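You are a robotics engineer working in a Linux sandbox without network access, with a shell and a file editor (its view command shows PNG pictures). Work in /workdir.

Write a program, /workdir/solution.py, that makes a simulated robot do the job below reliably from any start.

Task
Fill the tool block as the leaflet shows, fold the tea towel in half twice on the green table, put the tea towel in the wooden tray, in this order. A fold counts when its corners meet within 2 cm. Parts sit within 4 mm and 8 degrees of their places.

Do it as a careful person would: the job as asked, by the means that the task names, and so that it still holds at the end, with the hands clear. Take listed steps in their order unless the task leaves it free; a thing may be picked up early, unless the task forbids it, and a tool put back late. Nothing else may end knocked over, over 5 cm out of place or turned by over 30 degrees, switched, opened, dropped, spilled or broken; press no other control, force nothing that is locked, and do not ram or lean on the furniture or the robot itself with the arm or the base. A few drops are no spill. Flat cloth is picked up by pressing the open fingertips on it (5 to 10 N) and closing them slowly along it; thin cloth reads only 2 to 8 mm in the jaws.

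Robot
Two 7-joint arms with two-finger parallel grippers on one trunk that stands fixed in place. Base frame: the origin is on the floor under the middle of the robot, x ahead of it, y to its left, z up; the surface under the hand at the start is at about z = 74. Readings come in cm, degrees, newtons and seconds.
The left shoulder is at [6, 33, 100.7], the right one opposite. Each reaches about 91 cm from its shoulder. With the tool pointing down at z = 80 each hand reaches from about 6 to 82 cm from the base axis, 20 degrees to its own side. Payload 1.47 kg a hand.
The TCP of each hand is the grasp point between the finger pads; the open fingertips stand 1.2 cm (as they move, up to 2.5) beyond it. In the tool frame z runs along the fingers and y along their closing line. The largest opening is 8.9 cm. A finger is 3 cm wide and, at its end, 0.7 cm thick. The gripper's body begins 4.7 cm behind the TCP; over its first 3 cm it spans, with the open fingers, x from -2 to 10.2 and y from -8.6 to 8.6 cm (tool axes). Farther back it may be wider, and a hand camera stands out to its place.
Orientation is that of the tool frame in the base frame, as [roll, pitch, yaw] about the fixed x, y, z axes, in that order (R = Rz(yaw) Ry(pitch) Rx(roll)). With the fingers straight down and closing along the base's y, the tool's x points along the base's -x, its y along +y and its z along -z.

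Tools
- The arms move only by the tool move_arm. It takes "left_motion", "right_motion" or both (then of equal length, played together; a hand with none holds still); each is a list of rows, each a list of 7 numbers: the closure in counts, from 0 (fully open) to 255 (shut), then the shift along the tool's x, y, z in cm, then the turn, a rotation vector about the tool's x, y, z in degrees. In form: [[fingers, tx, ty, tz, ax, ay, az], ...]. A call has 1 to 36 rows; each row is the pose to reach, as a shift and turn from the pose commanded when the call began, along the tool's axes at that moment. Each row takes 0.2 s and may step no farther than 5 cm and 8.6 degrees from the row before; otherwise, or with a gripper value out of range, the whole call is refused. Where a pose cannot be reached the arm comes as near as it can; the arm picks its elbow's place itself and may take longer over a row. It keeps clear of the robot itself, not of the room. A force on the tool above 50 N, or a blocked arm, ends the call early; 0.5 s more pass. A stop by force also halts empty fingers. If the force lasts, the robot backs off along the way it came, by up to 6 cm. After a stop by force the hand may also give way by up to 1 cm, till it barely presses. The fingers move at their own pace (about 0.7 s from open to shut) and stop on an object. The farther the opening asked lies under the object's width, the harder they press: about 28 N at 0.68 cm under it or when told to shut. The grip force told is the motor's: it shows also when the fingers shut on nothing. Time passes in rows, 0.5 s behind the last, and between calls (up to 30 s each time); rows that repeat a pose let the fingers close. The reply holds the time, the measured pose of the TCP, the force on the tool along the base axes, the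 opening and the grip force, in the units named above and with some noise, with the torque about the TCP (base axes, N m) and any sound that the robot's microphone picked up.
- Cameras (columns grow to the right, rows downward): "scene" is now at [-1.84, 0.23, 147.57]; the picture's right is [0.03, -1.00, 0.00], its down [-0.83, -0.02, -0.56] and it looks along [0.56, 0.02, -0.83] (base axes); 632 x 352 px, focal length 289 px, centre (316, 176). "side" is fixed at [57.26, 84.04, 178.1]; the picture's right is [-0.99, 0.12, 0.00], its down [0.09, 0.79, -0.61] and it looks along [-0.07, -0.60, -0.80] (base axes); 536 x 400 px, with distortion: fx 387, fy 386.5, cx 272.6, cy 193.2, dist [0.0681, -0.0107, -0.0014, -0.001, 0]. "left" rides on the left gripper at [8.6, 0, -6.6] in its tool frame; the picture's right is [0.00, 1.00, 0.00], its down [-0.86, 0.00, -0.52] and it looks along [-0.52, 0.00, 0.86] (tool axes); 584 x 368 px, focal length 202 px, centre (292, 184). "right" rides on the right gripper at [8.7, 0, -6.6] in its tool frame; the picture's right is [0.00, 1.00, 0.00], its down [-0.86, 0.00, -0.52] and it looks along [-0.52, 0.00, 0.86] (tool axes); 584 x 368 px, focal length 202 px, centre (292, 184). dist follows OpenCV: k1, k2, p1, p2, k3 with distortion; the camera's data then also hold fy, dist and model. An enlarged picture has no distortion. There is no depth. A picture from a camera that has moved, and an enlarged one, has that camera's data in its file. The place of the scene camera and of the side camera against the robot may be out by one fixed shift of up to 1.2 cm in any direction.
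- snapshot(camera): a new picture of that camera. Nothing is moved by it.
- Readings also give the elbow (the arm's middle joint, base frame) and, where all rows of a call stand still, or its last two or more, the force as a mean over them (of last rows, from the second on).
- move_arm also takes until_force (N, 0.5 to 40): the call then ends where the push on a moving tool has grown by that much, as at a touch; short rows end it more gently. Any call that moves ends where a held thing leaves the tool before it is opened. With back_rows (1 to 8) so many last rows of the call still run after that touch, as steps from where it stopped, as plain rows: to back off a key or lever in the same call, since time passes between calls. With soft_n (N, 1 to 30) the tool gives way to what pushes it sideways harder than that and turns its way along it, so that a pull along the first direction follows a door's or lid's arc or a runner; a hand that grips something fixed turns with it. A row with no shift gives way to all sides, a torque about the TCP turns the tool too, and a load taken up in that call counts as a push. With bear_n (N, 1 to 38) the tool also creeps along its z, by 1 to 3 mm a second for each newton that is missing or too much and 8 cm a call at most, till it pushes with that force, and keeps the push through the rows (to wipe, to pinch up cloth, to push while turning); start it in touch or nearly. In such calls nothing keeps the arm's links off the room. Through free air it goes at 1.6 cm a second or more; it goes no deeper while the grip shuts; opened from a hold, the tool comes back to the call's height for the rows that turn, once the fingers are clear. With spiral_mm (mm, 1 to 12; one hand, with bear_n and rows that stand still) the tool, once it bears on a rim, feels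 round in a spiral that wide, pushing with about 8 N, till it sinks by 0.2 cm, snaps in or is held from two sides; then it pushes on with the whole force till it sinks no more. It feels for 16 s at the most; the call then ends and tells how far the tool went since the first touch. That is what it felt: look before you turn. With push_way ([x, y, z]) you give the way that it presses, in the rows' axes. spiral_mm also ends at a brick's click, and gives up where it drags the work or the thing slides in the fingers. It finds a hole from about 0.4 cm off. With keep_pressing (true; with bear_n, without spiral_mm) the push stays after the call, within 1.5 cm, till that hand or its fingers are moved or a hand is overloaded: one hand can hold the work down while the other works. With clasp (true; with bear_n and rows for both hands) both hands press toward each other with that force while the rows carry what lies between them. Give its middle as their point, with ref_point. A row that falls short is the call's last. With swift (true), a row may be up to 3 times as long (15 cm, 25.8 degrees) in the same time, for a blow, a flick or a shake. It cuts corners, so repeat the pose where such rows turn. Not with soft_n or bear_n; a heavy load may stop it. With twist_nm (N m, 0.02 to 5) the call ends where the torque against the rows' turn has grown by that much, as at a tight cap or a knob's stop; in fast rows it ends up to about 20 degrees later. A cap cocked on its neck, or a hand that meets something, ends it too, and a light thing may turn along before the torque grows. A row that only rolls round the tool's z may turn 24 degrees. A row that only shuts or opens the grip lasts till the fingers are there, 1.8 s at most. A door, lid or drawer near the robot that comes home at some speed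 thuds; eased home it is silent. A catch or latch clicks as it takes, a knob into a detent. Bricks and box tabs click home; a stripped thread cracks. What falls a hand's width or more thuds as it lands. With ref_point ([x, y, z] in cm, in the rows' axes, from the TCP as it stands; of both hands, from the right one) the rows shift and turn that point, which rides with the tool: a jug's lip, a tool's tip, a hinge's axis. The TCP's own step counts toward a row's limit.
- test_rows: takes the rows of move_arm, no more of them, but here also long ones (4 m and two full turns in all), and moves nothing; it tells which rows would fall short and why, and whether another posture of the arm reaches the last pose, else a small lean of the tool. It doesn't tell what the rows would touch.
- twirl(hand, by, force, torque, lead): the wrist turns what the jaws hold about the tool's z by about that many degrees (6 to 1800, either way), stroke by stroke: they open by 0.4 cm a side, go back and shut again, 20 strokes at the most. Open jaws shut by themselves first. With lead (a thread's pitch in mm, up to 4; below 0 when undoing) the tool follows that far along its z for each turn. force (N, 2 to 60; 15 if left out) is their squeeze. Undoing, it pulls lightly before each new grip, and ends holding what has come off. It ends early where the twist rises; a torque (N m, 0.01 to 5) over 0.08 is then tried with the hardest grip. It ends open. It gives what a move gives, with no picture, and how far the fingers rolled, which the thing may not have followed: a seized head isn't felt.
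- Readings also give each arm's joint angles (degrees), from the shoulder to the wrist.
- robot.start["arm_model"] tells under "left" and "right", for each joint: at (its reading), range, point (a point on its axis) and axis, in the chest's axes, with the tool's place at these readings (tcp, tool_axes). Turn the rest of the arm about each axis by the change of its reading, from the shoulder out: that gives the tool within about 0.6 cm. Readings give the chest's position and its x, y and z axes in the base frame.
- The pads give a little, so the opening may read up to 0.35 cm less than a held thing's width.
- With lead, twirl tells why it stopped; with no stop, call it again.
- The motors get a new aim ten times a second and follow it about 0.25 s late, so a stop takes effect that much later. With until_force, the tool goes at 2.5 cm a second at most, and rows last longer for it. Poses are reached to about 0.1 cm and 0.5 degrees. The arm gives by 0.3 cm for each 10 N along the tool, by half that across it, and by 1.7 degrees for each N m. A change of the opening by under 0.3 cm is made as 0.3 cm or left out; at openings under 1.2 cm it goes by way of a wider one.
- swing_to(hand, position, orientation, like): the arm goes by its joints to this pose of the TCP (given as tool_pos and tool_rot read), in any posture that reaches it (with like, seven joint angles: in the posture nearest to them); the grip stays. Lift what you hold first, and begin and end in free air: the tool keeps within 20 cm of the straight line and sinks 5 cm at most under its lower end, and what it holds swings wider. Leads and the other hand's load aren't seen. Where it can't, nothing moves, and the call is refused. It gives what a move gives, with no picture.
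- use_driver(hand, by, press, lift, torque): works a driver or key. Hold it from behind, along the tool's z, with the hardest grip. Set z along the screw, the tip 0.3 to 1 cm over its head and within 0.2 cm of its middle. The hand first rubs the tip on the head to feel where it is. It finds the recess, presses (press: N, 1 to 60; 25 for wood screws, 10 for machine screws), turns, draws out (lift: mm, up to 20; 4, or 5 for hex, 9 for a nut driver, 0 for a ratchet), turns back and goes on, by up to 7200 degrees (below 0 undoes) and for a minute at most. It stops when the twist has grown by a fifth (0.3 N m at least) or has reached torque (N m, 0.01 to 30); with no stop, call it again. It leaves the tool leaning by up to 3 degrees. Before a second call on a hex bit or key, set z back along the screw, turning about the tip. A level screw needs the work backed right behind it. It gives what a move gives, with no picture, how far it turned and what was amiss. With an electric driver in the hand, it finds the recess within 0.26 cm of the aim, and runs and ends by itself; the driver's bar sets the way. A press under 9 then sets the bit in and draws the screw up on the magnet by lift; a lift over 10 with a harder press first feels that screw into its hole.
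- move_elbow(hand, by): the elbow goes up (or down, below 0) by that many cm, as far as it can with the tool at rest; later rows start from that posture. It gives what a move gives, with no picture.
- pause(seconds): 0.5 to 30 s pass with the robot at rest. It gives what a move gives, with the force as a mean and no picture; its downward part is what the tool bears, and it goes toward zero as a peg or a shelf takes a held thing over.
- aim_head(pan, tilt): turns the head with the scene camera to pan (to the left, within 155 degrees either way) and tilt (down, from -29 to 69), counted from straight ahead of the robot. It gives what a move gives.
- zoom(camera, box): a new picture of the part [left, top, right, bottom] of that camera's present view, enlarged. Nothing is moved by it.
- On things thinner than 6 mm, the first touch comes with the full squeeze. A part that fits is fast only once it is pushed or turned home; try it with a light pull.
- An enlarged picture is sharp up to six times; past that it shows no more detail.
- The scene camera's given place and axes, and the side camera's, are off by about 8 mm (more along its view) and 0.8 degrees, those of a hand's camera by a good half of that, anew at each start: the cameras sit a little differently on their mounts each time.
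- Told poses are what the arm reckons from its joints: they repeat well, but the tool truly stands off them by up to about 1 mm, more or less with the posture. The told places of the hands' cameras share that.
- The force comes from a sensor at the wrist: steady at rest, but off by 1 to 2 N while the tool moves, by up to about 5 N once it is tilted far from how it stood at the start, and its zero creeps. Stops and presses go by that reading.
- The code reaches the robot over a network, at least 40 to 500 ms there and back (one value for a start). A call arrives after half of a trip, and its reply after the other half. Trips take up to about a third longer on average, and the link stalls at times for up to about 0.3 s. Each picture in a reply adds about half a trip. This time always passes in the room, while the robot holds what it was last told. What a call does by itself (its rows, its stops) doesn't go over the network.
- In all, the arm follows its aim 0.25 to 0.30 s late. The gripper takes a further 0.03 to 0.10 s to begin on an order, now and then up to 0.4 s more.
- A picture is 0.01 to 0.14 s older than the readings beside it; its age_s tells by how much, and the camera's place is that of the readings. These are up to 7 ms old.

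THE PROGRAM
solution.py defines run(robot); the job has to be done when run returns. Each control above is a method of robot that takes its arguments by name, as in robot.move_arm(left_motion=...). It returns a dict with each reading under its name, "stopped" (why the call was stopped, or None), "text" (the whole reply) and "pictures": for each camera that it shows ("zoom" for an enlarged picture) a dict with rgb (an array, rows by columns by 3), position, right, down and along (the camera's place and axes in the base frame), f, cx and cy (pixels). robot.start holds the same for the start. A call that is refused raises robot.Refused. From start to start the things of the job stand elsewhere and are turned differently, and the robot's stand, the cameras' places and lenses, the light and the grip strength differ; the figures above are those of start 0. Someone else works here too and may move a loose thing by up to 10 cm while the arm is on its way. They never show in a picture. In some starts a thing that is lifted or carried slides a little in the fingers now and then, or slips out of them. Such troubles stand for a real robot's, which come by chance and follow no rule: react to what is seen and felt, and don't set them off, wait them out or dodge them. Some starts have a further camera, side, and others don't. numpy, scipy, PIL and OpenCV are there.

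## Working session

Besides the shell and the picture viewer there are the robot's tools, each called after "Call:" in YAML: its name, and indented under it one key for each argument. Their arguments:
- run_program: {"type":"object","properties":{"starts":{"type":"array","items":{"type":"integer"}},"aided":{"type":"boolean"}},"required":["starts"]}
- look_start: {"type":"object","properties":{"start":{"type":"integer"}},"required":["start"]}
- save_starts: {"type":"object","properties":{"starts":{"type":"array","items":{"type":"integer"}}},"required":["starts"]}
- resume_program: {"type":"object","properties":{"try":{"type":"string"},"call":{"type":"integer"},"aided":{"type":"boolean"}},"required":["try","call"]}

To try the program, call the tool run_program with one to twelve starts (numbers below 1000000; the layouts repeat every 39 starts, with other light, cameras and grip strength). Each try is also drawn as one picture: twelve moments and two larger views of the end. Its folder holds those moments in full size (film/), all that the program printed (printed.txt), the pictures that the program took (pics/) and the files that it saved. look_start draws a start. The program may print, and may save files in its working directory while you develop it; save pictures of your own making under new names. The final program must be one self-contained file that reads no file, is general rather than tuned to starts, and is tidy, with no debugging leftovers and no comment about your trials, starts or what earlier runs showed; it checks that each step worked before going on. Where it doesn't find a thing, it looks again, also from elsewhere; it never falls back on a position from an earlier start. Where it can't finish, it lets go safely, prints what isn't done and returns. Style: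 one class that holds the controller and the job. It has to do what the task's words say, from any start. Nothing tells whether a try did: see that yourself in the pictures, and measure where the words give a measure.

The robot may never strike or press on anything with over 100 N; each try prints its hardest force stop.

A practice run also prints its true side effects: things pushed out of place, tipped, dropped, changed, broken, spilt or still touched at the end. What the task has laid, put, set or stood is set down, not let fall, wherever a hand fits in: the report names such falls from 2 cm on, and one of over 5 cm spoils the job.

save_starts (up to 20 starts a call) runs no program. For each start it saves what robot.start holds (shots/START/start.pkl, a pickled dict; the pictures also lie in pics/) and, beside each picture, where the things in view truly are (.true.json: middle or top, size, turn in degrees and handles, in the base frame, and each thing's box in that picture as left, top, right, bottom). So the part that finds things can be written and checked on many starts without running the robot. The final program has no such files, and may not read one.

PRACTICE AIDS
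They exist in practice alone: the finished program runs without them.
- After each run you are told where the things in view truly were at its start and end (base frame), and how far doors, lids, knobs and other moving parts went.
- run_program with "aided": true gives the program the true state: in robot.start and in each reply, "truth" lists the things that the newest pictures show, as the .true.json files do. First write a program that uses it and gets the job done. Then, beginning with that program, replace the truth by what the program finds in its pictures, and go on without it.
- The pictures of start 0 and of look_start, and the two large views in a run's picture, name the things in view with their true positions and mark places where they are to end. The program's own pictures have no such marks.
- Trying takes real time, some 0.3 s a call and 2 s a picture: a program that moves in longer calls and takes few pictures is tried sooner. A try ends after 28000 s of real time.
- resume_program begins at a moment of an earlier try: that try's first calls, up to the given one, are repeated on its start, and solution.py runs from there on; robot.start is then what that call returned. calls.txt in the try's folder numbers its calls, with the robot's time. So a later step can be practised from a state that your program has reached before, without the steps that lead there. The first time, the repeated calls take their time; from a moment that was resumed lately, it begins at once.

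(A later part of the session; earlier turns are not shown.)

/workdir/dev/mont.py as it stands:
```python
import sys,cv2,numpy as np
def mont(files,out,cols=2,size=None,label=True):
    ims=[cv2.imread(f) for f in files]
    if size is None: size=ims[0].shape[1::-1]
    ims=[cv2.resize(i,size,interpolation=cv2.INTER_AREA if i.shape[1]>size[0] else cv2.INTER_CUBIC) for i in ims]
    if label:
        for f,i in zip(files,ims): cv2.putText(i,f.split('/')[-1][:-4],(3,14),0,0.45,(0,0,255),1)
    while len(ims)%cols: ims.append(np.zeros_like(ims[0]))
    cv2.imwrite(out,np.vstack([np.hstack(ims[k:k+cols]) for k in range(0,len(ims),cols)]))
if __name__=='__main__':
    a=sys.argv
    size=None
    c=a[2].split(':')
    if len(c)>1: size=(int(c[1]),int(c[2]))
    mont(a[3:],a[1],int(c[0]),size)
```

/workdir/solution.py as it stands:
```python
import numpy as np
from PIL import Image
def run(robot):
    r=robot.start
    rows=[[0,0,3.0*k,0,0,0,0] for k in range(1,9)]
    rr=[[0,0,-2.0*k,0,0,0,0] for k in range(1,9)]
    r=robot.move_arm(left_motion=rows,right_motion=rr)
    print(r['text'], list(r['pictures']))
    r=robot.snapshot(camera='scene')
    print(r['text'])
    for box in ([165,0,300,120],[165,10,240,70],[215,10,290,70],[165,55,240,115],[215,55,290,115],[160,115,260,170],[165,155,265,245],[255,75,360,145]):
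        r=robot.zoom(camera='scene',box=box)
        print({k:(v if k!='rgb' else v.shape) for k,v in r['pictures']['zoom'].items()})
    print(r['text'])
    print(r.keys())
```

View /workdir/view/a.png

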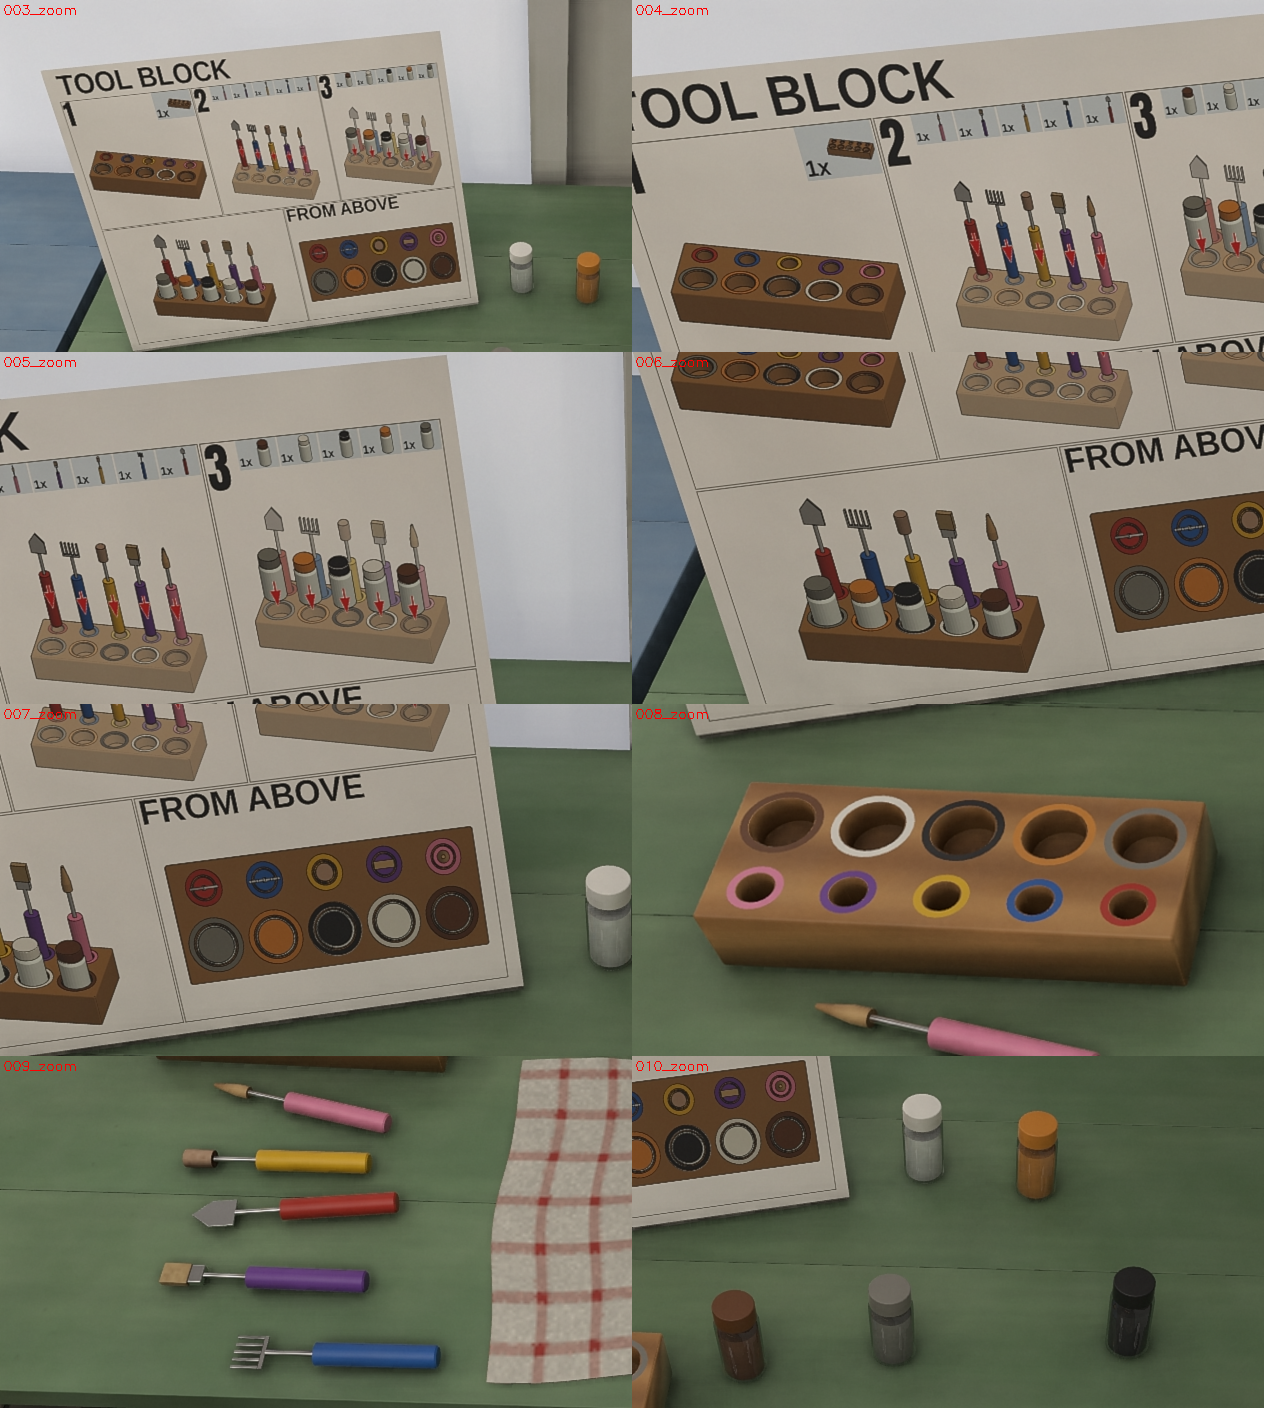

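```bash
cd /workdir; cat > dev/base.py <<'E'
import numpy as np, cv2
from scipy.spatial.transform import Rotation as Rot
DOWN=np.diag([-1.,1,-1])
def rv(axis,deg): return Rot.from_rotvec(np.radians(deg)*np.array(axis,float)/np.linalg.norm(axis)).as_matrix()
def unit(v): v=np.array(v,float); return v/np.linalg.norm(v)
class B:
    def __init__(s,robot):
        s.robot=robot; s.r=robot.start; s.grip={'left':0,'right':0}; s.truth=robot.start.get('truth')
    def pose(s,h):
        return np.array(s.r[h+'_tool_pos']),Rot.from_euler('xyz',s.r[h+'_tool_rot'],degrees=True).as_matrix()
    def rows(s,h,ways,step=4.0,turn=7.0,n=None):
        p0,R0=s.pose(h); rows=[]; p,R=p0,R0
        for w in ways:
            q,Q=np.array(w[0],float),w[1]
            if len(w)>2: s.grip[h]=w[2]
            d=Rot.from_matrix(R.T@Q).as_rotvec()
            k=n or int(max(1,np.ceil(np.linalg.norm(q-p)/step),np.ceil(np.degrees(np.linalg.norm(d))/turn)))
            for i in range(1,k+1):
                pi=p+(q-p)*i/k; Ri=R@Rot.from_rotvec(d*i/k).as_matrix()
                rows.append([int(s.grip[h])]+list(map(float,R0.T@(pi-p0)))+list(map(float,Rot.from_matrix(R0.T@Ri).as_rotvec(degrees=True))))
            p,R=q,Q
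        return rows
    def go(s,h,*ways,step=4.0,turn=7.0,n=None,**kw):
        s.r=s.robot.move_arm(**{h+'_motion':s.rows(h,ways,step,turn,n)},**kw)
        if s.r['stopped']: print('stopped',s.r['stopped'])
        return s.r
    def show(s,h,tag=''):
        r=s.r; print(tag,r['time_s'],r[h+'_tool_pos'],r[h+'_tool_rot'],'F',r[h+'_ft_force'],'w',r[h+'_width'],r[h+'_gripper_force'],'q',r[h+'_joint angles'])
    def snap(s,c): return s.robot.snapshot(camera=c)['pictures'][c]
    def zoom_at(s,c,cam,P,half):
        u,v=proj(cam,P); return s.robot.zoom(camera=c,box=[int(u-half*1.6),int(v-half),int(u+half*1.6),int(v+half)])['pictures']['zoom']
def proj(cam,P):
    d=np.array(P,float)-cam['position']; z=d@cam['along']
    return cam['cx']+cam['f']*(d@cam['right'])/z, cam['cy']+cam['f']*(d@cam['down'])/z
E
cat dev/base.py > solution.py; cat >> solution.py <<'E'
import pickle
def run(robot):
    b=B(robot); log=[]
    print(robot.start['truth'])
    b.go('right',([40,-40,105],DOWN))
    b.r=robot.aim_head(pan=0,tilt=30); print(b.r['text'],list(b.r['pictures']))
    cam=b.snap('scene')
    P=np.array([52,8,110.])
    los=unit(P+[0,0,7]-cam['position'])
    for name in 'xy':
        a=np.array([los[0],los[1],0]); a=unit(a)
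        z=unit(np.cross(los,np.cross(los,[0,0,1])))
        if name=='x': x=-los; y=np.cross(z,x)
        else: y=los; x=np.cross(y,z)
        R=np.array([x,y,z]).T
        for g in ([0,110,170,255] if name=='x' else [170]):
            b.go('left',(P,R,g),(P,R,g),(P,R,g),(P,R,g)); b.show('left',name)
            p,Rm=b.pose('left')
            z_=b.zoom_at('scene',cam,p-7*Rm[:,2],62)
            log.append((name,g,p,Rm,b.r['left_width'],z_))
    ws=[]
    for g in range(255,-1,-17):
        b.go('left',(P,R,g)); ws.append((g,b.r['left_width']))
    print(ws)
    print(robot.test_rows(left_motion=[[0,0,0,-60,0,0,0],[0,0,50,0,0,0,0]]))
    pickle.dump(log,open('log.pkl','wb'))
E
```

```text
(no output)
```

Call:
run_program:
  starts: [0]
  aided: true

```text
start 0: the program ran to its end; ended at 35 s after 30 calls; force stops 0; side effects: none; picture: runs/004_start0/film.png
truly, at the start (base frame, cm): tool block middle [59.5, 33.7, 76.0], turned 89.0 degrees; little spade middle [41.1, 30.8, 74.7], turned -174.0 degrees; little rake middle [29.5, 25.2, 74.7], turned -180.0 degrees; little tamper middle [45.3, 33.1, 74.7], turned -180.0 degrees; little brush middle [35.3, 31.6, 74.7], turned 179.0 degrees; little dibber middle [50.7, 32.6, 74.7], turned 167.0 degrees; gravel vial middle [66.4, 6.8, 77.0], turned 146.0 degrees; sand vial middle [83.0, -2.7, 77.0], turned 166.0 degrees; charcoal vial middle [67.6, -9.2, 77.0], turned -148.0 degrees; chalk vial middle [84.6, 5.7, 77.0], turned 20.0 degrees; bark vial middle [64.5, 16.8, 77.0], turned -86.0 degrees; tea towel middle [42.8, -4.6, 74.1], its own corners [[28.8, -25.6, 74.1], [56.9, -24.7, 74.1], [56.2, 15.5, 74.1], [28.1, 14.7, 74.1]], 100% lying open; green table top [66.5, 0.0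, 74.0], turned 90.0 degrees; wooden tray top [58.4, -40.9, 74.5], turned 70.0 degrees; wooden tray middle [58.4, -40.9, 75.4], turned -110.0 degrees
truly, at the end (base frame, cm): tool block middle [59.5, 33.7, 76.0], turned 89.0 degrees; little spade middle [41.1, 30.8, 74.7], turned -174.0 degrees; little rake middle [29.5, 25.2, 74.7], turned -180.0 degrees; little tamper middle [45.3, 33.1, 74.7], turned -180.0 degrees; little brush middle [35.3, 31.6, 74.7], turned 179.0 degrees; little dibber middle [50.7, 32.6, 74.7], turned 167.0 degrees; gravel vial middle [66.4, 6.8, 77.0], turned 146.0 degrees; sand vial middle [83.0, -2.7, 77.0], turned 166.0 degrees; charcoal vial middle [67.6, -9.2, 77.0], turned -148.0 degrees; chalk vial middle [84.6, 5.7, 77.0], turned 20.0 degrees; bark vial middle [64.5, 16.8, 77.0], turned -86.0 degrees; tea towel middle [42.8, -4.6, 74.1], its own corners [[28.8, -25.6, 74.1], [56.9, -24.7, 74.1], [56.2, 15.5, 74.1], [28.1, 14.7, 74.1]], 100% lying open; green table top [66.5, 0.0, 74.0], turned 90.0 degrees; wooden tray top [58.4, -40.9, 74.5], turned 70.0 degrees; wooden tray middle [58.4, -40.9, 75.4], turned -110.0 degrees
9), (17, 8.28), (0, 8.88)]
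{'stopped': None, 'text': 'left hand would fall short: row 1, 2 (row 1: joint 7 at its end (1 is at the shoulder); short by 59.9 cm and 0.0 degrees; no clear posture reaches the last pose from here)', 'left hand would fall short': 'row 1, 2 (row 1: joint 7 at its end (1 is at the shoulder); short by 59.9 cm and 0.0 degrees; no clear posture reaches the last pose from here)', 'truth': [{'name': 'tool block', 'centre': [59.5, 33.7, 76.0], 'size': [24.0, 9.2, 4.0], 'yaw': 89.0, 'tilt': 0, 'foot_top_z': [74.0, 78.0]}, {'name': 'little spade', 'centre': [41.1, 30.8, 74.7], 'size': [2.2, 1.5, 15.2], 'yaw': -174.0, 'tilt': 90, 'foot_top_z': [74.0, 75.5]}, {'name': 'little rake', 'centre': [29.5, 25.2, 74.7], 'size': [2.4, 1.5, 14.2], 'yaw': -180.0, 'tilt': 90, 'foot_top_z': [74.0, 75.5]}, {'name': 'little tamper', 'centre': [45.3, 33.1, 74.7], 'size': [1.5, 1.5, 14.2], 'yaw': -180.0, 'tilt': 90, 'foot_top_z': [74.0, 75.5]}, {'name': 'little brush', 'centre': [35.3, 31.6, 74.7], 'size': [1.6, 1.5, 14.8], 'yaw': 179.0, 'tilt': 90, 'foot_top_z': [74.0, 75.5]}, {'name': 'little dibber', 'centre': [50.7, 32.6, 74.7], 'size': [1.5, 1.5, 15.0], 'yaw': 167.0, 'tilt': 90, 'foot_top_z': [74.0, 75.5]}, {'name': 'gravel vial', 'centre': [66.4, 6.8, 77.0], 'size': [3.0, 3.0, 6.0], 'yaw': 146.0, 'tilt': 0, 'foot_top_z': [74.0, 80.0]}, {'name': 'sand vial', 'centre': [83.0, -2.7, 77.0], 'size': [3.0, 3.0, 6.0], 'yaw': 166.0, 'tilt': 0, 'foot_top_z': [74.0, 80.0]}, {'name': 'charcoal vial', 'centre': [67.6, -9.2, 77.0], 'size': [3.0, 3.0, 6.0], 'yaw': -148.0, 'tilt': 0, 'foot_top_z': [74.0, 80.0]}, {'name': 'chalk vial', 'centre': [84.6, 5.7, 77.0], 'size': [3.0, 3.0, 6.0], 'yaw': 20.0, 'tilt': 0, 'foot_top_z': [74.0, 80.0]}, {'name': 'bark vial', 'centre': [64.5, 16.8, 77.0], 'size': [3.0, 3.0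, 6.0], 'yaw': -86.0, 'tilt': 0, 'foot_top_z': [74.0, 80.0]}, {'name': 'tea towel', 'centre': [42.8, -4.6, 74.1], 'corners': [[28.1, 14.7, 74.1], [28.8, -25.6, 74.1], [56.9, -24.7, 74.1], [56.2, 15.5, 74.1]], 'top_z': 74.3, 'own_corners': [[28.8, -25.6, 74.1], [56.9, -24.7, 74.1], [56.2, 15.5, 74.1], [28.1, 14.7, 74.1]], 'lies_open': 1.0}, {'name': 'green table', 'top': [66.5, 0.0, 74.0], 'size': [118.0, 78.0], 'yaw': 90.0}, {'name': 'wooden tray', 'top': [58.4, -40.9, 74.5], 'size': [18.4, 24.4], 'yaw': 70.0}, {'name': 'wooden tray', 'centre': [58.4, -40.9, 75.4], 'size': [20.0, 26.0, 2.8], 'yaw': -110.0, 'tilt': 0, 'foot_top_z': [74.0, 76.8]}], 'pictures': {}}
```

```bash
cd /workdir; sed -n '2,$p' runs/004_start0/printed.txt | tail -n 7 | head -6| cut -c1-400; cat > dev/v1.py <<'E'
import pickle,sys; sys.path.insert(0,'dev')
from base import *
log=pickle.load(open('runs/004_start0/log.pkl','rb'))
out=[]
for name,g,p,R,w,z in log:
    # rectify into tool plane
    S=26; us=np.arange(-12,12,1/S); vs=np.arange(-22,4,1/S)
    U,V=np.meshgrid(us,vs)
    ax=R[:,1] if name=='x' else R[:,0]
    P=p+U[...,None]*ax+V[...,None]*R[:,2]
    u,v=proj(z,P)
    im=cv2.remap(z['rgb'][...,::-1].copy(),u.astype('f4'),v.astype('f4'),cv2.INTER_CUBIC)
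    im=(255*(im/255.)**0.6).astype('u1')
    o=im.copy()
    for k in range(-12,13,2): cv2.line(o,(int((k+12)*S),0),(int((k+12)*S),999),(0,0,255) if k==0 else (255,200,0),1); cv2.putText(im,str(k),(int((k+12)*S),12),0,0.4,(0,0,255))
    for k in range(-22,5,2): cv2.line(o,(0,int((k+22)*S)),(999,int((k+22)*S)),(0,0,255) if k==0 else (255,200,0),1); cv2.putText(im,str(k),(0,int((k+22)*S)),0,0.4,(0,0,255))
    im=cv2.addWeighted(im,.7,o,.3,0); cv2.putText(im,f'{name} w={w}',(30,40),0,0.6,(0,0,255))
    out.append(im)
cv2.imwrite('view/a.png',np.vstack([np.hstack([out[0],out[1]]),np.hstack([out[2],out[4]])]))
E
python3 dev/v1.py
```

```text
x 6.4 [51.3, 8.92, 109.92] [180.0, -32.1, -171.4] F [0.9, 0.4, 0.1] w 8.88 0.0 q [21.7, 48.2, -10.5, 24.5, 27.5, 135.5, -143.8]
x 8.3 [51.28, 8.82, 109.92] [-179.9, -32.1, -171.5] F [0.4, 0.1, 0.1] w 5.08 0.1 q [21.5, 49.4, -10.6, 22.2, 28.1, 136.4, -143.3]
x 10.2 [51.28, 8.82, 109.92] [-179.9, -32.1, -171.5] F [0.1, 0.1, 0.2] w 3.0 0.0 q [21.5, 49.4, -10.6, 22.2, 28.1, 136.4, -143.3]
x 12.2 [51.28, 8.82, 109.92] [-179.9, -32.1, -171.5] F [0.1, 0.1, 0.2] w 0.0 23.0 q [21.5, 49.4, -10.6, 22.2, 28.1, 136.4, -143.3]
y 14.4 [51.38, 8.63, 109.83] [-162.9, -28.1, 156.5] F [0.2, 0.2, 0.3] w 3.0 0.0 q [17.3, 50.1, 7.4, 21.5, 16.3, 135.2, -166.8]
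[(255, 0.0), (238, 0.59), (221, 1.19), (204, 1.82), (187, 2.41), (170, 3.0), (153, 3.6), (136, 4.19), (119, 4.69), (102, 5.28), (85, 5.87), (68, 6.47), (51, 7.1), (34, 7.69), (17, 8.28), (0, 8.88)]
```

View /workdir/view/a.png

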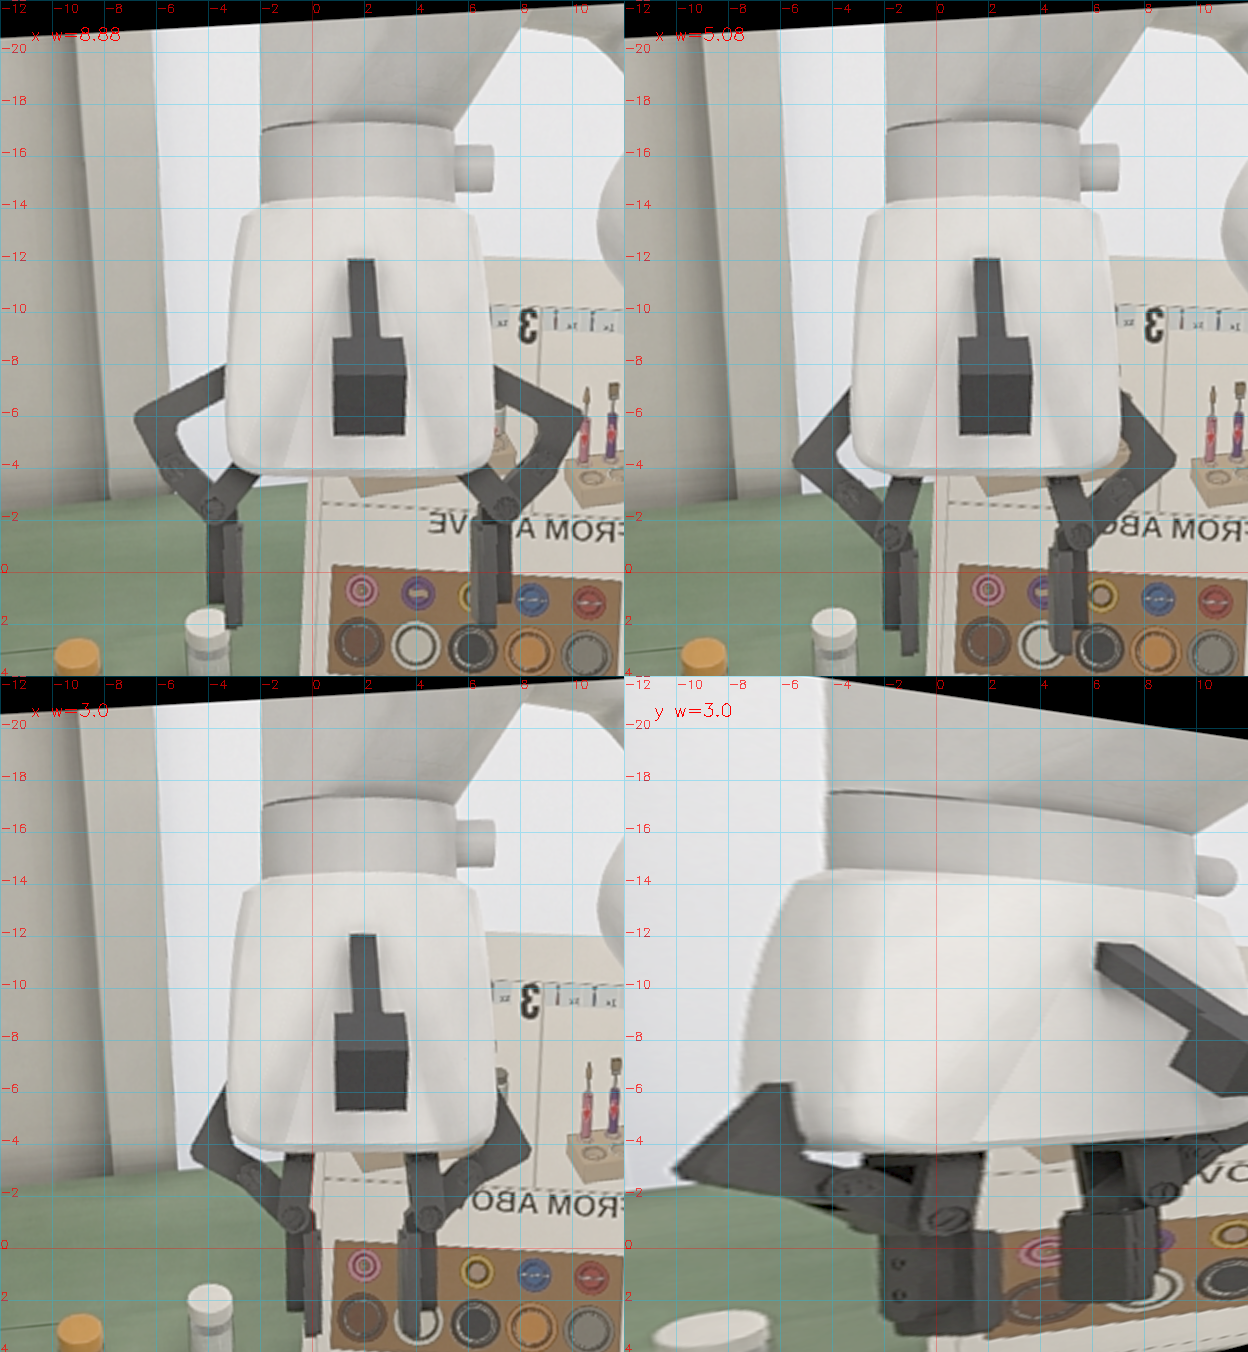

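```bash
cd /workdir; cat dev/base.py > solution.py; cat >> solution.py <<'E'
import pickle
def run(robot):
    b=B(robot); log=[]
    b.go('right',([40,-40,105],DOWN))
    b.r=robot.aim_head(pan=0,tilt=30)
    cam=b.snap('scene')
    P=np.array([46,8,108.])
    los=unit(P+[0,0,7]-cam['position'])
    z=unit(np.cross(los,np.cross(los,[0,0,1])))
    y=-los; x=np.cross(y,z)
    R=np.array([x,y,z]).T
    for g in [0,170]:
        b.go('left',(P,R,g),(P,R,g),(P,R,g),(P,R,g)); b.show('left')
        p,Rm=b.pose('left')
        z_=b.zoom_at('scene',cam,p-7*Rm[:,2],70)
        log.append(('y',g,p,Rm,b.r['left_width'],z_))
    b.go('left',([45,0,95],DOWN,0))
    for g in [0,110,170,212,255]:
        b.go('left',([45,0,95],DOWN,g)); b.snap('left')
    r=robot.zoom(camera='left',box=[192,140,392,300]); print({k:(v if k!='rgb' else v.shape) for k,v in r['pictures']['zoom'].items()})
    pickle.dump(log,open('log.pkl','wb'))
E
```

```text
(no output)
```

Call:
run_program:
  starts: [0]

```text
start 0: the program ran to its end; ended at 26 s after 19 calls; force stops 0; side effects: none; picture: runs/005_start0/film.png
truly, at the start (base frame, cm): tool block middle [59.5, 33.7, 76.0], turned 89.0 degrees; little spade middle [41.1, 30.8, 74.7], turned -174.0 degrees; little rake middle [29.5, 25.2, 74.7], turned -180.0 degrees; little tamper middle [45.3, 33.1, 74.7], turned -180.0 degrees; little brush middle [35.3, 31.6, 74.7], turned 179.0 degrees; little dibber middle [50.7, 32.6, 74.7], turned 167.0 degrees; gravel vial middle [66.4, 6.8, 77.0], turned 146.0 degrees; sand vial middle [83.0, -2.7, 77.0], turned 166.0 degrees; charcoal vial middle [67.6, -9.2, 77.0], turned -148.0 degrees; chalk vial middle [84.6, 5.7, 77.0], turned 20.0 degrees; bark vial middle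 [64.5, 16.8, 77.0], turned -86.0 degrees; tea towel middle [42.8, -4.6, 74.1], its own corners [[28.8, -25.6, 74.1], [56.9, -24.7, 74.1], [56.2, 15.5, 74.1], [28.1, 14.7, 74.1]], 100% lying open; green table top [66.5, 0.0, 74.0], turned 90.0 degrees; wooden tray top [58.4, -40.9, 74.5], turned 70.0 degrees; wooden tray middle [58.4, -40.9, 75.4], turned -110.0 degrees
truly, at the end (base frame, cm): tool block middle [59.5, 33.7, 76.0], turned 89.0 degrees; little spade middle [41.1, 30.8, 74.7], turned -174.0 degrees; little rake middle [29.5, 25.2, 74.7], turned -180.0 degrees; little tamper middle [45.3, 33.1, 74.7], turned -180.0 degrees; little brush middle [35.3, 31.6, 74.7], turned 179.0 degrees; little dibber middle [50.7, 32.6, 74.7], turned 167.0 degrees; gravel vial middle [66.4, 6.8, 77.0], turned 146.0 degrees; sand vial middle [83.0, -2.7, 77.0], turned 166.0 degrees; charcoal vial middle [67.6, -9.2, 77.0], turned -148.0 degrees; chalk vial middle [84.6, 5.7, 77.0], turned 20.0 degrees; bark vial middle [64.5, 16.8, 77.0], turned -86.0 degrees; tea towel middle [42.8, -4.6, 74.1], its own corners [[28.8, -25.6, 74.1], [56.9, -24.7, 74.1], [56.2, 15.5, 74.1], [28.1, 14.7, 74.1]], 100% lying open; green table top [66.5, 0.0, 74.0], turned 90.0 degrees; wooden tray top [58.4, -40.9, 74.5], turned 70.0 degrees; wooden tray middle [58.4, -40.9, 75.4], turned -110.0 degrees
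 9.4 [46.02, 8.02, 107.96] [141.3, 0.1, -80.2] F [0.2, 0.2, 0.1] w 8.88 0.2 q [29.4, 29.7, -14.2, 61.2, 26.8, 123.8, -57.1]
 11.4 [46.03, 7.93, 108.05] [140.8, 0.1, -79.6] F [0.1, 0.2, 0.3] w 2.97 0.1 q [29.2, 30.1, -14.1, 60.7, 27.4, 124.2, -56.3]
{'position': array([ 3.6220e+01, -9.0000e-02,  1.0155e+02]), 'right': array([-6.0e-04,  1.0e+00,  6.6e-03]), 'down': array([ 0.8574, -0.0029,  0.5148]), 'along': array([ 0.5147,  0.0059, -0.8574]), 'f': 464.5, 'cx': 292.0, 'cy': 101.2, 'age_s': 0.041, 'rgb': (368, 584, 3)}
```

```bash
cd /workdir; R=$(ls -d runs/* | tail -1); cat $R/printed.txt | cut -c1-300; sed -i "s#runs/004_start0#$R#; s#^cv2.imwrite.*#cv2.imwrite('view/a.png',np.hstack(out))#" dev/v1.py; python3 dev/v1.py; python3 dev/mont.py view/b.png 2 $(ls $R/pics/*left.png | tail -5) $(ls $R/pics/*zoom.png | tail -1)
```

```text
 9.4 [46.02, 8.02, 107.96] [141.3, 0.1, -80.2] F [0.2, 0.2, 0.1] w 8.88 0.2 q [29.4, 29.7, -14.2, 61.2, 26.8, 123.8, -57.1]
 11.4 [46.03, 7.93, 108.05] [140.8, 0.1, -79.6] F [0.1, 0.2, 0.3] w 2.97 0.1 q [29.2, 30.1, -14.1, 60.7, 27.4, 124.2, -56.3]
{'position': array([ 3.6220e+01, -9.0000e-02,  1.0155e+02]), 'right': array([-6.0e-04,  1.0e+00,  6.6e-03]), 'down': array([ 0.8574, -0.0029,  0.5148]), 'along': array([ 0.5147,  0.0059, -0.8574]), 'f': 464.5, 'cx': 292.0, 'cy': 101.2, 'age_s': 0.041, 'rgb': (368, 584, 3)}
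```

View /workdir/view/a.png

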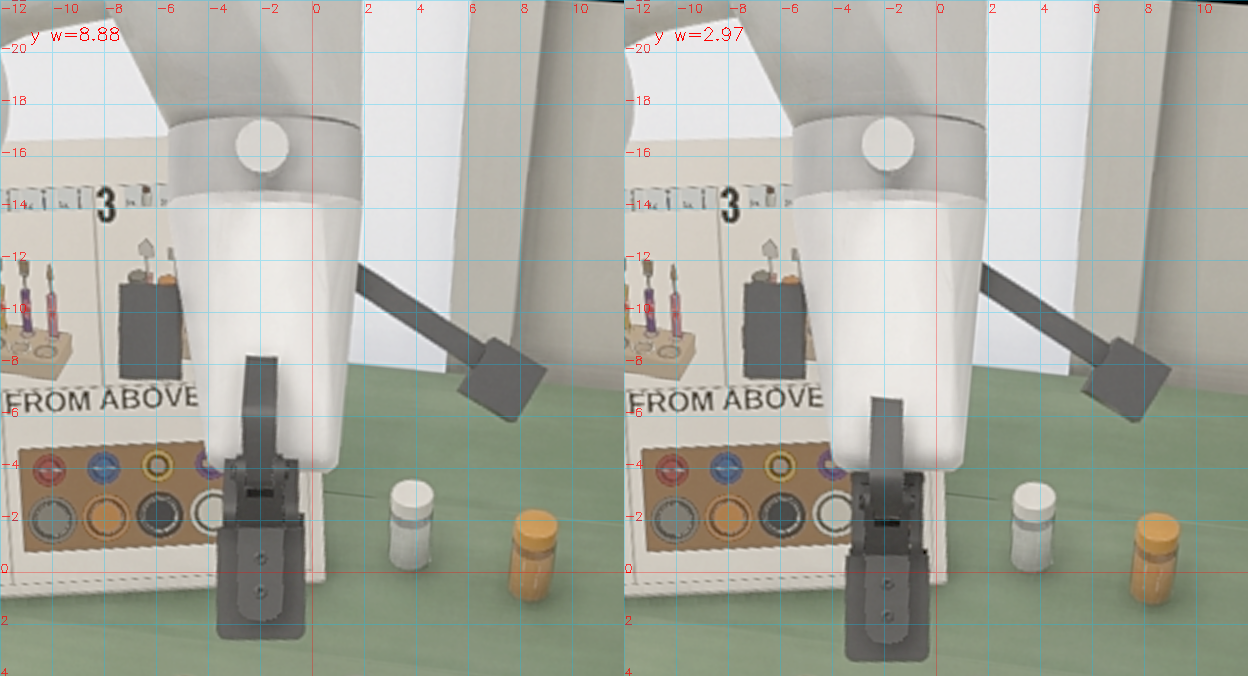

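View /workdir/view/b.png

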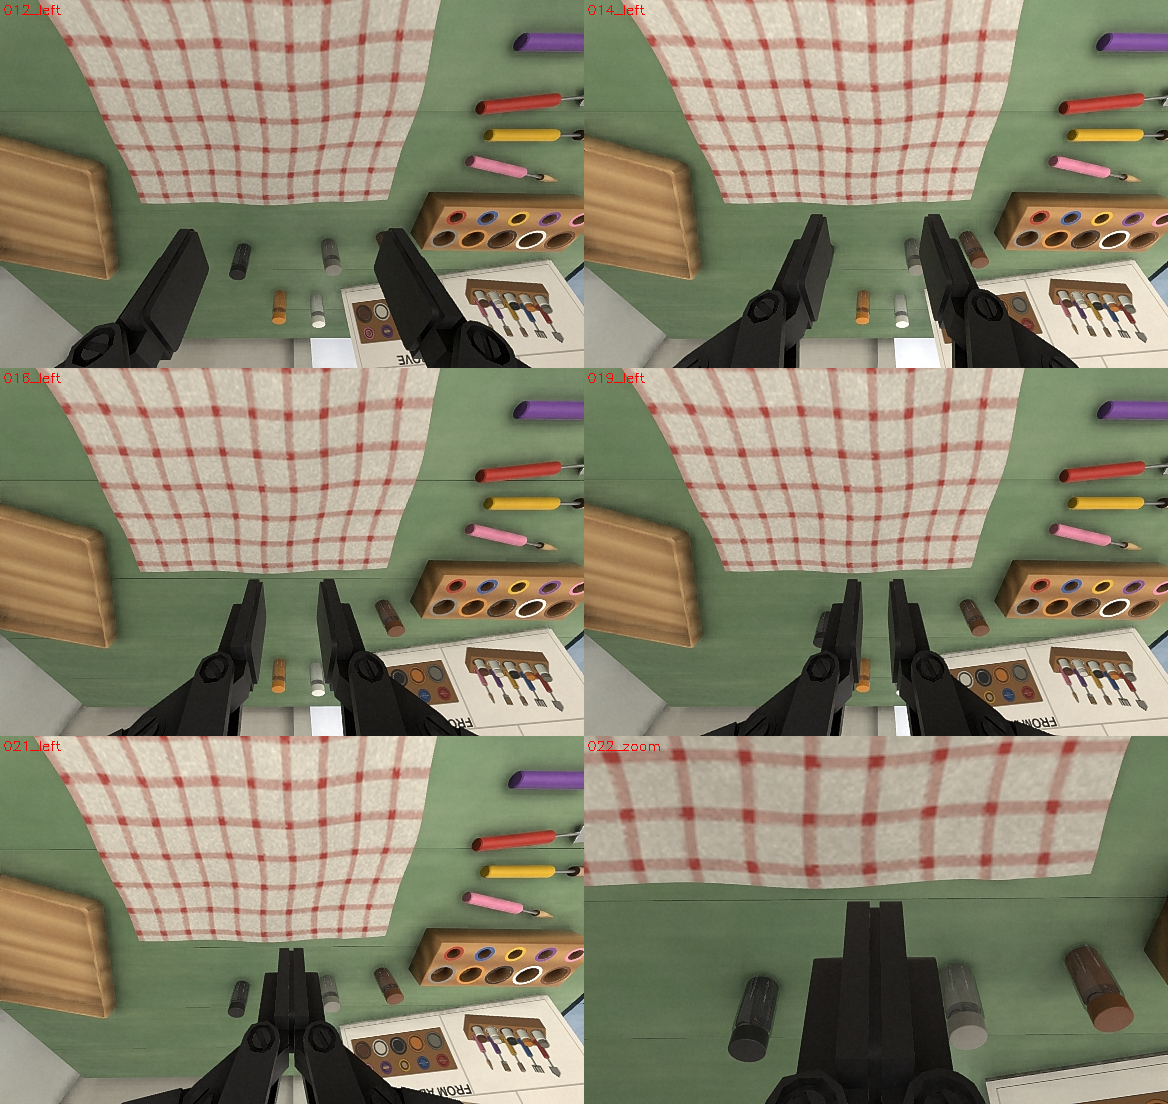

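```bash
cd /workdir; cat > dev/base.py <<'E'
import numpy as np, cv2, time
from scipy.spatial.transform import Rotation as Rot
DOWN=np.diag([-1.,1,-1]); X,Y,Z=np.eye(3)
def rv(axis,deg): return Rot.from_rotvec(np.radians(deg)*np.array(axis,float)/np.linalg.norm(axis)).as_matrix()
def unit(v): v=np.array(v,float); return v/np.linalg.norm(v)
def cnt(w): return int(np.clip(round(255*(1-w/8.9)),0,255))
def tip(w):
    s=(np.clip(w,0,8.9)/2+2.65-3.5); return 1.2+np.sqrt(5.5**2-s**2)-4.2
class B:
    def __init__(s,robot):
        s.robot=robot; s.r=robot.start; s.grip={h:cnt(s.r[h+'_width']) for h in('left','right')}
        s.cmd={h:s.pose(h) for h in s.grip}; s.t0=time.time()
    def pose(s,h):
        return np.array(s.r[h+'_tool_pos']),Rot.from_euler('xyz',s.r[h+'_tool_rot'],degrees=True).as_matrix()
    def T(s,name,r=None):
        L=[t for t in (r or s.r)['truth'] if t['name']==name]
        return L[-1] if L else None
    def move(s,step=4.0,turn=7.0,n=None,left=None,right=None,**kw):
        W={h:w for h,w in(('left',left),('right',right)) if w}
        rows={h:[] for h in W}; cur={h:s.cmd[h] for h in W}
        for j in range(len(next(iter(W.values())))):
            k=1
            for h in W:
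                w=W[h][j]; p,R=cur[h]
                k=max(k,np.ceil(np.linalg.norm(np.array(w[0])-p)/step),np.ceil(Rot.from_matrix(R.T@w[1]).magnitude()*57.3/turn))
            k=int(n or k)
            for h in W:
                w=W[h][j]; p,R=cur[h]; p0,R0=s.cmd[h]; q=np.array(w[0],float); d=Rot.from_matrix(R.T@w[1]).as_rotvec()
                if len(w)>2: s.grip[h]=w[2]
                for i in range(1,k+1):
                    pi=p+(q-p)*i/k; Ri=R@Rot.from_rotvec(d*i/k).as_matrix()
                    rows[h].append([int(s.grip[h])]+list(map(float,R0.T@(pi-p0)))+list(map(float,Rot.from_matrix(R0.T@Ri).as_rotvec(degrees=True))))
                cur[h]=(q,w[1])
        s.r=s.robot.move_arm(**{h+'_motion':rows[h] for h in W},**kw)
        if s.r['stopped']: print('stopped',s.r['stopped'])
        for h in W:
            p,R=s.pose(h)
            if s.r['stopped'] or 'bear_n' in kw or np.linalg.norm(p-cur[h][0])>1 or Rot.from_matrix(R.T@cur[h][1]).magnitude()>0.05: s.cmd[h]=(p,R)
            else: s.cmd[h]=cur[h]
        return s.r
    def go(s,h,*ways,**kw): return s.move(**{h:list(ways)},**kw)
    def show(s,h,tag=''):
        r=s.r; print(tag,h[0],r['time_s'],r[h+'_tool_pos'],r[h+'_tool_rot'],'F',r[h+'_ft_force'],'w',r[h+'_width'],r[h+'_gripper_force'],'q',np.round(r[h+'_joint angles']).astype(int).tolist(),'rt',round(time.time()-s.t0))
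    def snap(s,c): return s.robot.snapshot(camera=c)['pictures'][c]
    def zoom_at(s,c,P,half):
        u,v=proj(s.robot.start['pictures'][c] if not hasattr(s,'cams') else s.cams[c],P); s.zr=s.robot.zoom(camera=c,box=[int(u-half*1.4),int(v-half),int(u+half*1.4),int(v+half)]); return s.zr['pictures']['zoom']
def proj(cam,P):
    d=np.array(P,float)-cam['position']; z=d@cam['along']
    return cam['cx']+cam['f']*(d@cam['right'])/z, cam['cy']+cam['f']*(d@cam['down'])/z
E
cat dev/base.py > solution.py; cat >> solution.py <<'E'
def run(robot):
    b=B(robot)
    c=np.array(b.T('tea towel')['own_corners']); print(c)
    nr,fr,fl,nl=c
    W=5.0
    def tw(tag):
        b.zoom_at('side',c.mean(0)+[0,0,3],62); print(tag,b.T('tea towel',b.zr))
    P={'left':nl+[1.5,-2,0],'right':nr+[1.5,2,0]}
    R={'left':rv(Z,90)@DOWN,'right':rv(Z,-90)@DOWN}
    b.move(**{h:[(P[h]+[0,0,12],R[h],cnt(W)),(P[h]+[0,0,tip(W)+0.8],R[h])] for h in P})
    for h in P: b.show(h)
    b.move(**{h:[b.cmd[h]]*6 for h in P},bear_n=7)
    for h in P: b.show(h)
    print(b.r['text'])
    b.snap('left')
    b.move(**{h:[b.cmd[h]+(g,) for g in np.linspace(cnt(W),255,12)]+[b.cmd[h]]*2 for h in P},bear_n=7)
    for h in P: b.show(h)
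    b.snap('left'); b.snap('right'); tw('pinched')
    b.move(**{h:[(P[h]+[2,0,10],R[h])] for h in P},step=1.5)
    for h in P: b.show(h)
    b.snap('left'); b.snap('right'); tw('lifted')
    b.move(**{h:[(P[h]+[12,0,14],R[h])] for h in P},step=1.5)
    tw('mid')
    b.move(**{h:[(P[h]+[20,0,10],R[h]),(P[h]+[25,0,4],R[h])] for h in P},step=1.5)
    b.snap('left'); b.snap('right'); tw('over')
    b.move(**{h:[b.cmd[h]+(cnt(3),)]*3+[(b.cmd[h][0]+[0,0,12],R[h])] for h in P},step=1.5)
    b.snap('left'); b.snap('right'); tw('done')
    for h in P: b.show(h)
E
```

```text
(no output)
```

Call:
run_program:
  starts: [0]
  aided: true

```text
start 0: the program ran to its end; ended at 33 s after 21 calls; force stops 0; side effects: none; picture: runs/006_start0/film.png
truly, at the start (base frame, cm): tool block middle [59.5, 33.7, 76.0], turned 89.0 degrees; little spade middle [41.1, 30.8, 74.7], turned -174.0 degrees; little rake middle [29.5, 25.2, 74.7], turned -180.0 degrees; little tamper middle [45.3, 33.1, 74.7], turned -180.0 degrees; little brush middle [35.3, 31.6, 74.7], turned 179.0 degrees; little dibber middle [50.7, 32.6, 74.7], turned 167.0 degrees; gravel vial middle [66.4, 6.8, 77.0], turned 146.0 degrees; sand vial middle [83.0, -2.7, 77.0], turned 166.0 degrees; charcoal vial middle [67.6, -9.2, 77.0], turned -148.0 degrees; chalk vial middle [84.6, 5.7, 77.0], turned 20.0 degrees; bark vial middle [64.5, 16.8, 77.0], turned -86.0 degrees; tea towel middle [42.8, -4.6, 74.1], its own corners [[28.8, -25.6, 74.1], [56.9, -24.7, 74.1], [56.2, 15.5, 74.1], [28.1, 14.7, 74.1]], 100% lying open; green table top [66.5, 0.0, 74.0], turned 90.0 degrees; wooden tray top [58.4, -40.9, 74.5], turned 70.0 degrees; wooden tray middle [58.4, -40.9, 75.4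], turned -110.0 degrees
truly, at the end (base frame, cm): tool block middle [59.5, 33.7, 76.0], turned 89.0 degrees; little spade middle [41.1, 30.8, 74.7], turned -174.0 degrees; little rake middle [29.5, 25.2, 74.7], turned -180.0 degrees; little tamper middle [45.3, 33.1, 74.7], turned -180.0 degrees; little brush middle [35.3, 31.6, 74.7], turned 179.0 degrees; little dibber middle [50.7, 32.6, 74.7], turned 167.0 degrees; gravel vial middle [66.4, 6.8, 77.0], turned 146.0 degrees; sand vial middle [83.0, -2.7, 77.0], turned 166.0 degrees; charcoal vial middle [67.6, -9.2, 77.0], turned -148.0 degrees; chalk vial middle [84.6, 5.7, 77.0], turned 20.0 degrees; bark vial middle [64.5, 16.8, 77.0], turned -86.0 degrees; tea towel middle [50.0, -4.6, 74.3], its own corners [[59.0, -25.4, 74.5], [54.2, -24.7, 74.1], [53.0, 15.5, 74.1], [58.5, 14.3, 75.4]], 58% lying open; green table top [66.5, 0.0, 74.0], turned 90.0 degrees; wooden tray top [58.4, -40.9, 74.5], turned 70.0 degrees; wooden tray middle [58.4, -40.9, 75.4], turned -110.0 degrees; tool block leaflet middle [85.3, 33.7, 87.3], turned -76.0 degrees
51.2, -13.1, -36.9, 170.5, -22.4, 21.0, -53.7]
right_elbow: [6.89, -37.01, 130.2]
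left joints allow a turn about the tool's z of: [120.0, -220.0]
right joints allow a turn about the tool's z of: [250.0, -150.0]
chest position: [0.0, -0.01, 100.7]
chest axes: [[1.0, 0.0, 0.0001], [0.0, 1.0, 0.0], [-0.0001, 0.0, 1.0]]
head pan, tilt: [1.6, 56.0]
 l 17.0 [29.74, 12.59, 76.61] [-179.5, -0.1, -89.8] F [0.9, 0.3, 7.0] w 0.26 8.8 q [25, -3, 16, 161, 2, 21, -50] rt 36
 r 17.0 [30.45, -23.54, 76.63] [179.9, 0.0, 90.1] F [-0.6, 1.1, 4.4] w 0.26 10.9 q [51, -14, -36, 170, -22, 22, -54] rt 36
pinched {'name': 'tea towel', 'centre': [41.0, -4.6, 74.1], 'corners': [[29.8, 14.7, 74.3], [30.5, -25.4, 74.3], [54.9, -24.7, 74.1], [54.0, 15.6, 74.1]], 'top_z': 75.7, 'own_corners': [[30.5, -25.4, 74.3], [54.9, -24.7, 74.1], [54.0, 15.6, 74.1], [29.7, 14.4, 74.1]], 'lies_open': 0.96}
 l 20.1 [31.51, 12.79, 83.73] [179.6, 0.2, -90.3] F [-0.2, -0.6, -0.3] w 0.26 8.9 q [25, -15, 14, 156, 6, 39, -56] rt 47
 r 20.1 [32.14, -23.64, 83.85] [180.0, 0.0, 90.0] F [0.1, 0.4, -0.3] w 0.26 10.8 q [48, -30, -32, 164, -22, 44, -54] rt 47
lifted {'name': 'tea towel', 'centre': [40.9, -4.5, 76.2], 'corners': [[31.6, 14.8, 81.4], [32.1, -25.5, 81.5], [54.1, -24.7, 74.1], [53.3, 15.6, 74.1]], 'top_z': 82.9, 'own_corners': [[32.1, -25.5, 81.5], [54.1, -24.7, 74.1], [53.3, 15.6, 74.1], [31.5, 14.5, 81.2]], 'lies_open': 0.86}
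mid {'name': 'tea towel', 'centre': [44.4, -4.6, 77.7], 'corners': [[39.6, 15.8, 75.2], [40.2, -24.4, 75.0], [54.1, -24.7, 74.1], [53.2, 15.6, 74.1]], 'top_z': 86.9, 'own_corners': [[42.2, -25.6, 85.5], [54.1, -24.7, 74.1], [53.2, 15.6, 74.1], [41.5, 14.5, 85.1]], 'lies_open': 0.53}
over {'name': 'tea towel', 'centre': [49.7, -4.6, 74.5], 'corners': [[42.7, 15.4, 74.1], [43.5, -24.4, 74.1], [55.1, -25.7, 75.5], [54.5, 14.8, 75.2]], 'top_z': 76.9, 'own_corners': [[55.1, -25.7, 75.5], [54.2, -24.7, 74.1], [53.1, 15.5, 74.1], [54.4, 14.5, 75.1]], 'lies_open': 0.47}
done {'name': 'tea towel', 'centre': [50.0, -4.6, 74.3], 'corners': [[42.6, 15.4, 74.2], [43.5, -24.4, 74.1], [59.0, -25.4, 74.5], [58.5, 14.3, 75.4]], 'top_z': 75.9, 'own_corners': [[59.0, -25.4, 74.5], [54.2, -24.7, 74.1], [53.0, 15.5, 74.1], [58.5, 14.3, 75.4]], 'lies_open': 0.58}
 l 32.0 [54.54, 12.67, 89.58] [179.6, 0.2, -90.2] F [0.0, -0.1, -0.3] w 3.0 0.0 q [16, 15, 7, 110, -2, 56, -66] rt 85
 r 32.0 [55.14, -23.77, 89.82] [-180.0, -0.1, 90.0] F [0.2, -0.1, 0.1] w 3.0 0.0 q [52, 14, -43, 116, 12, 54, -88] rt 85
```

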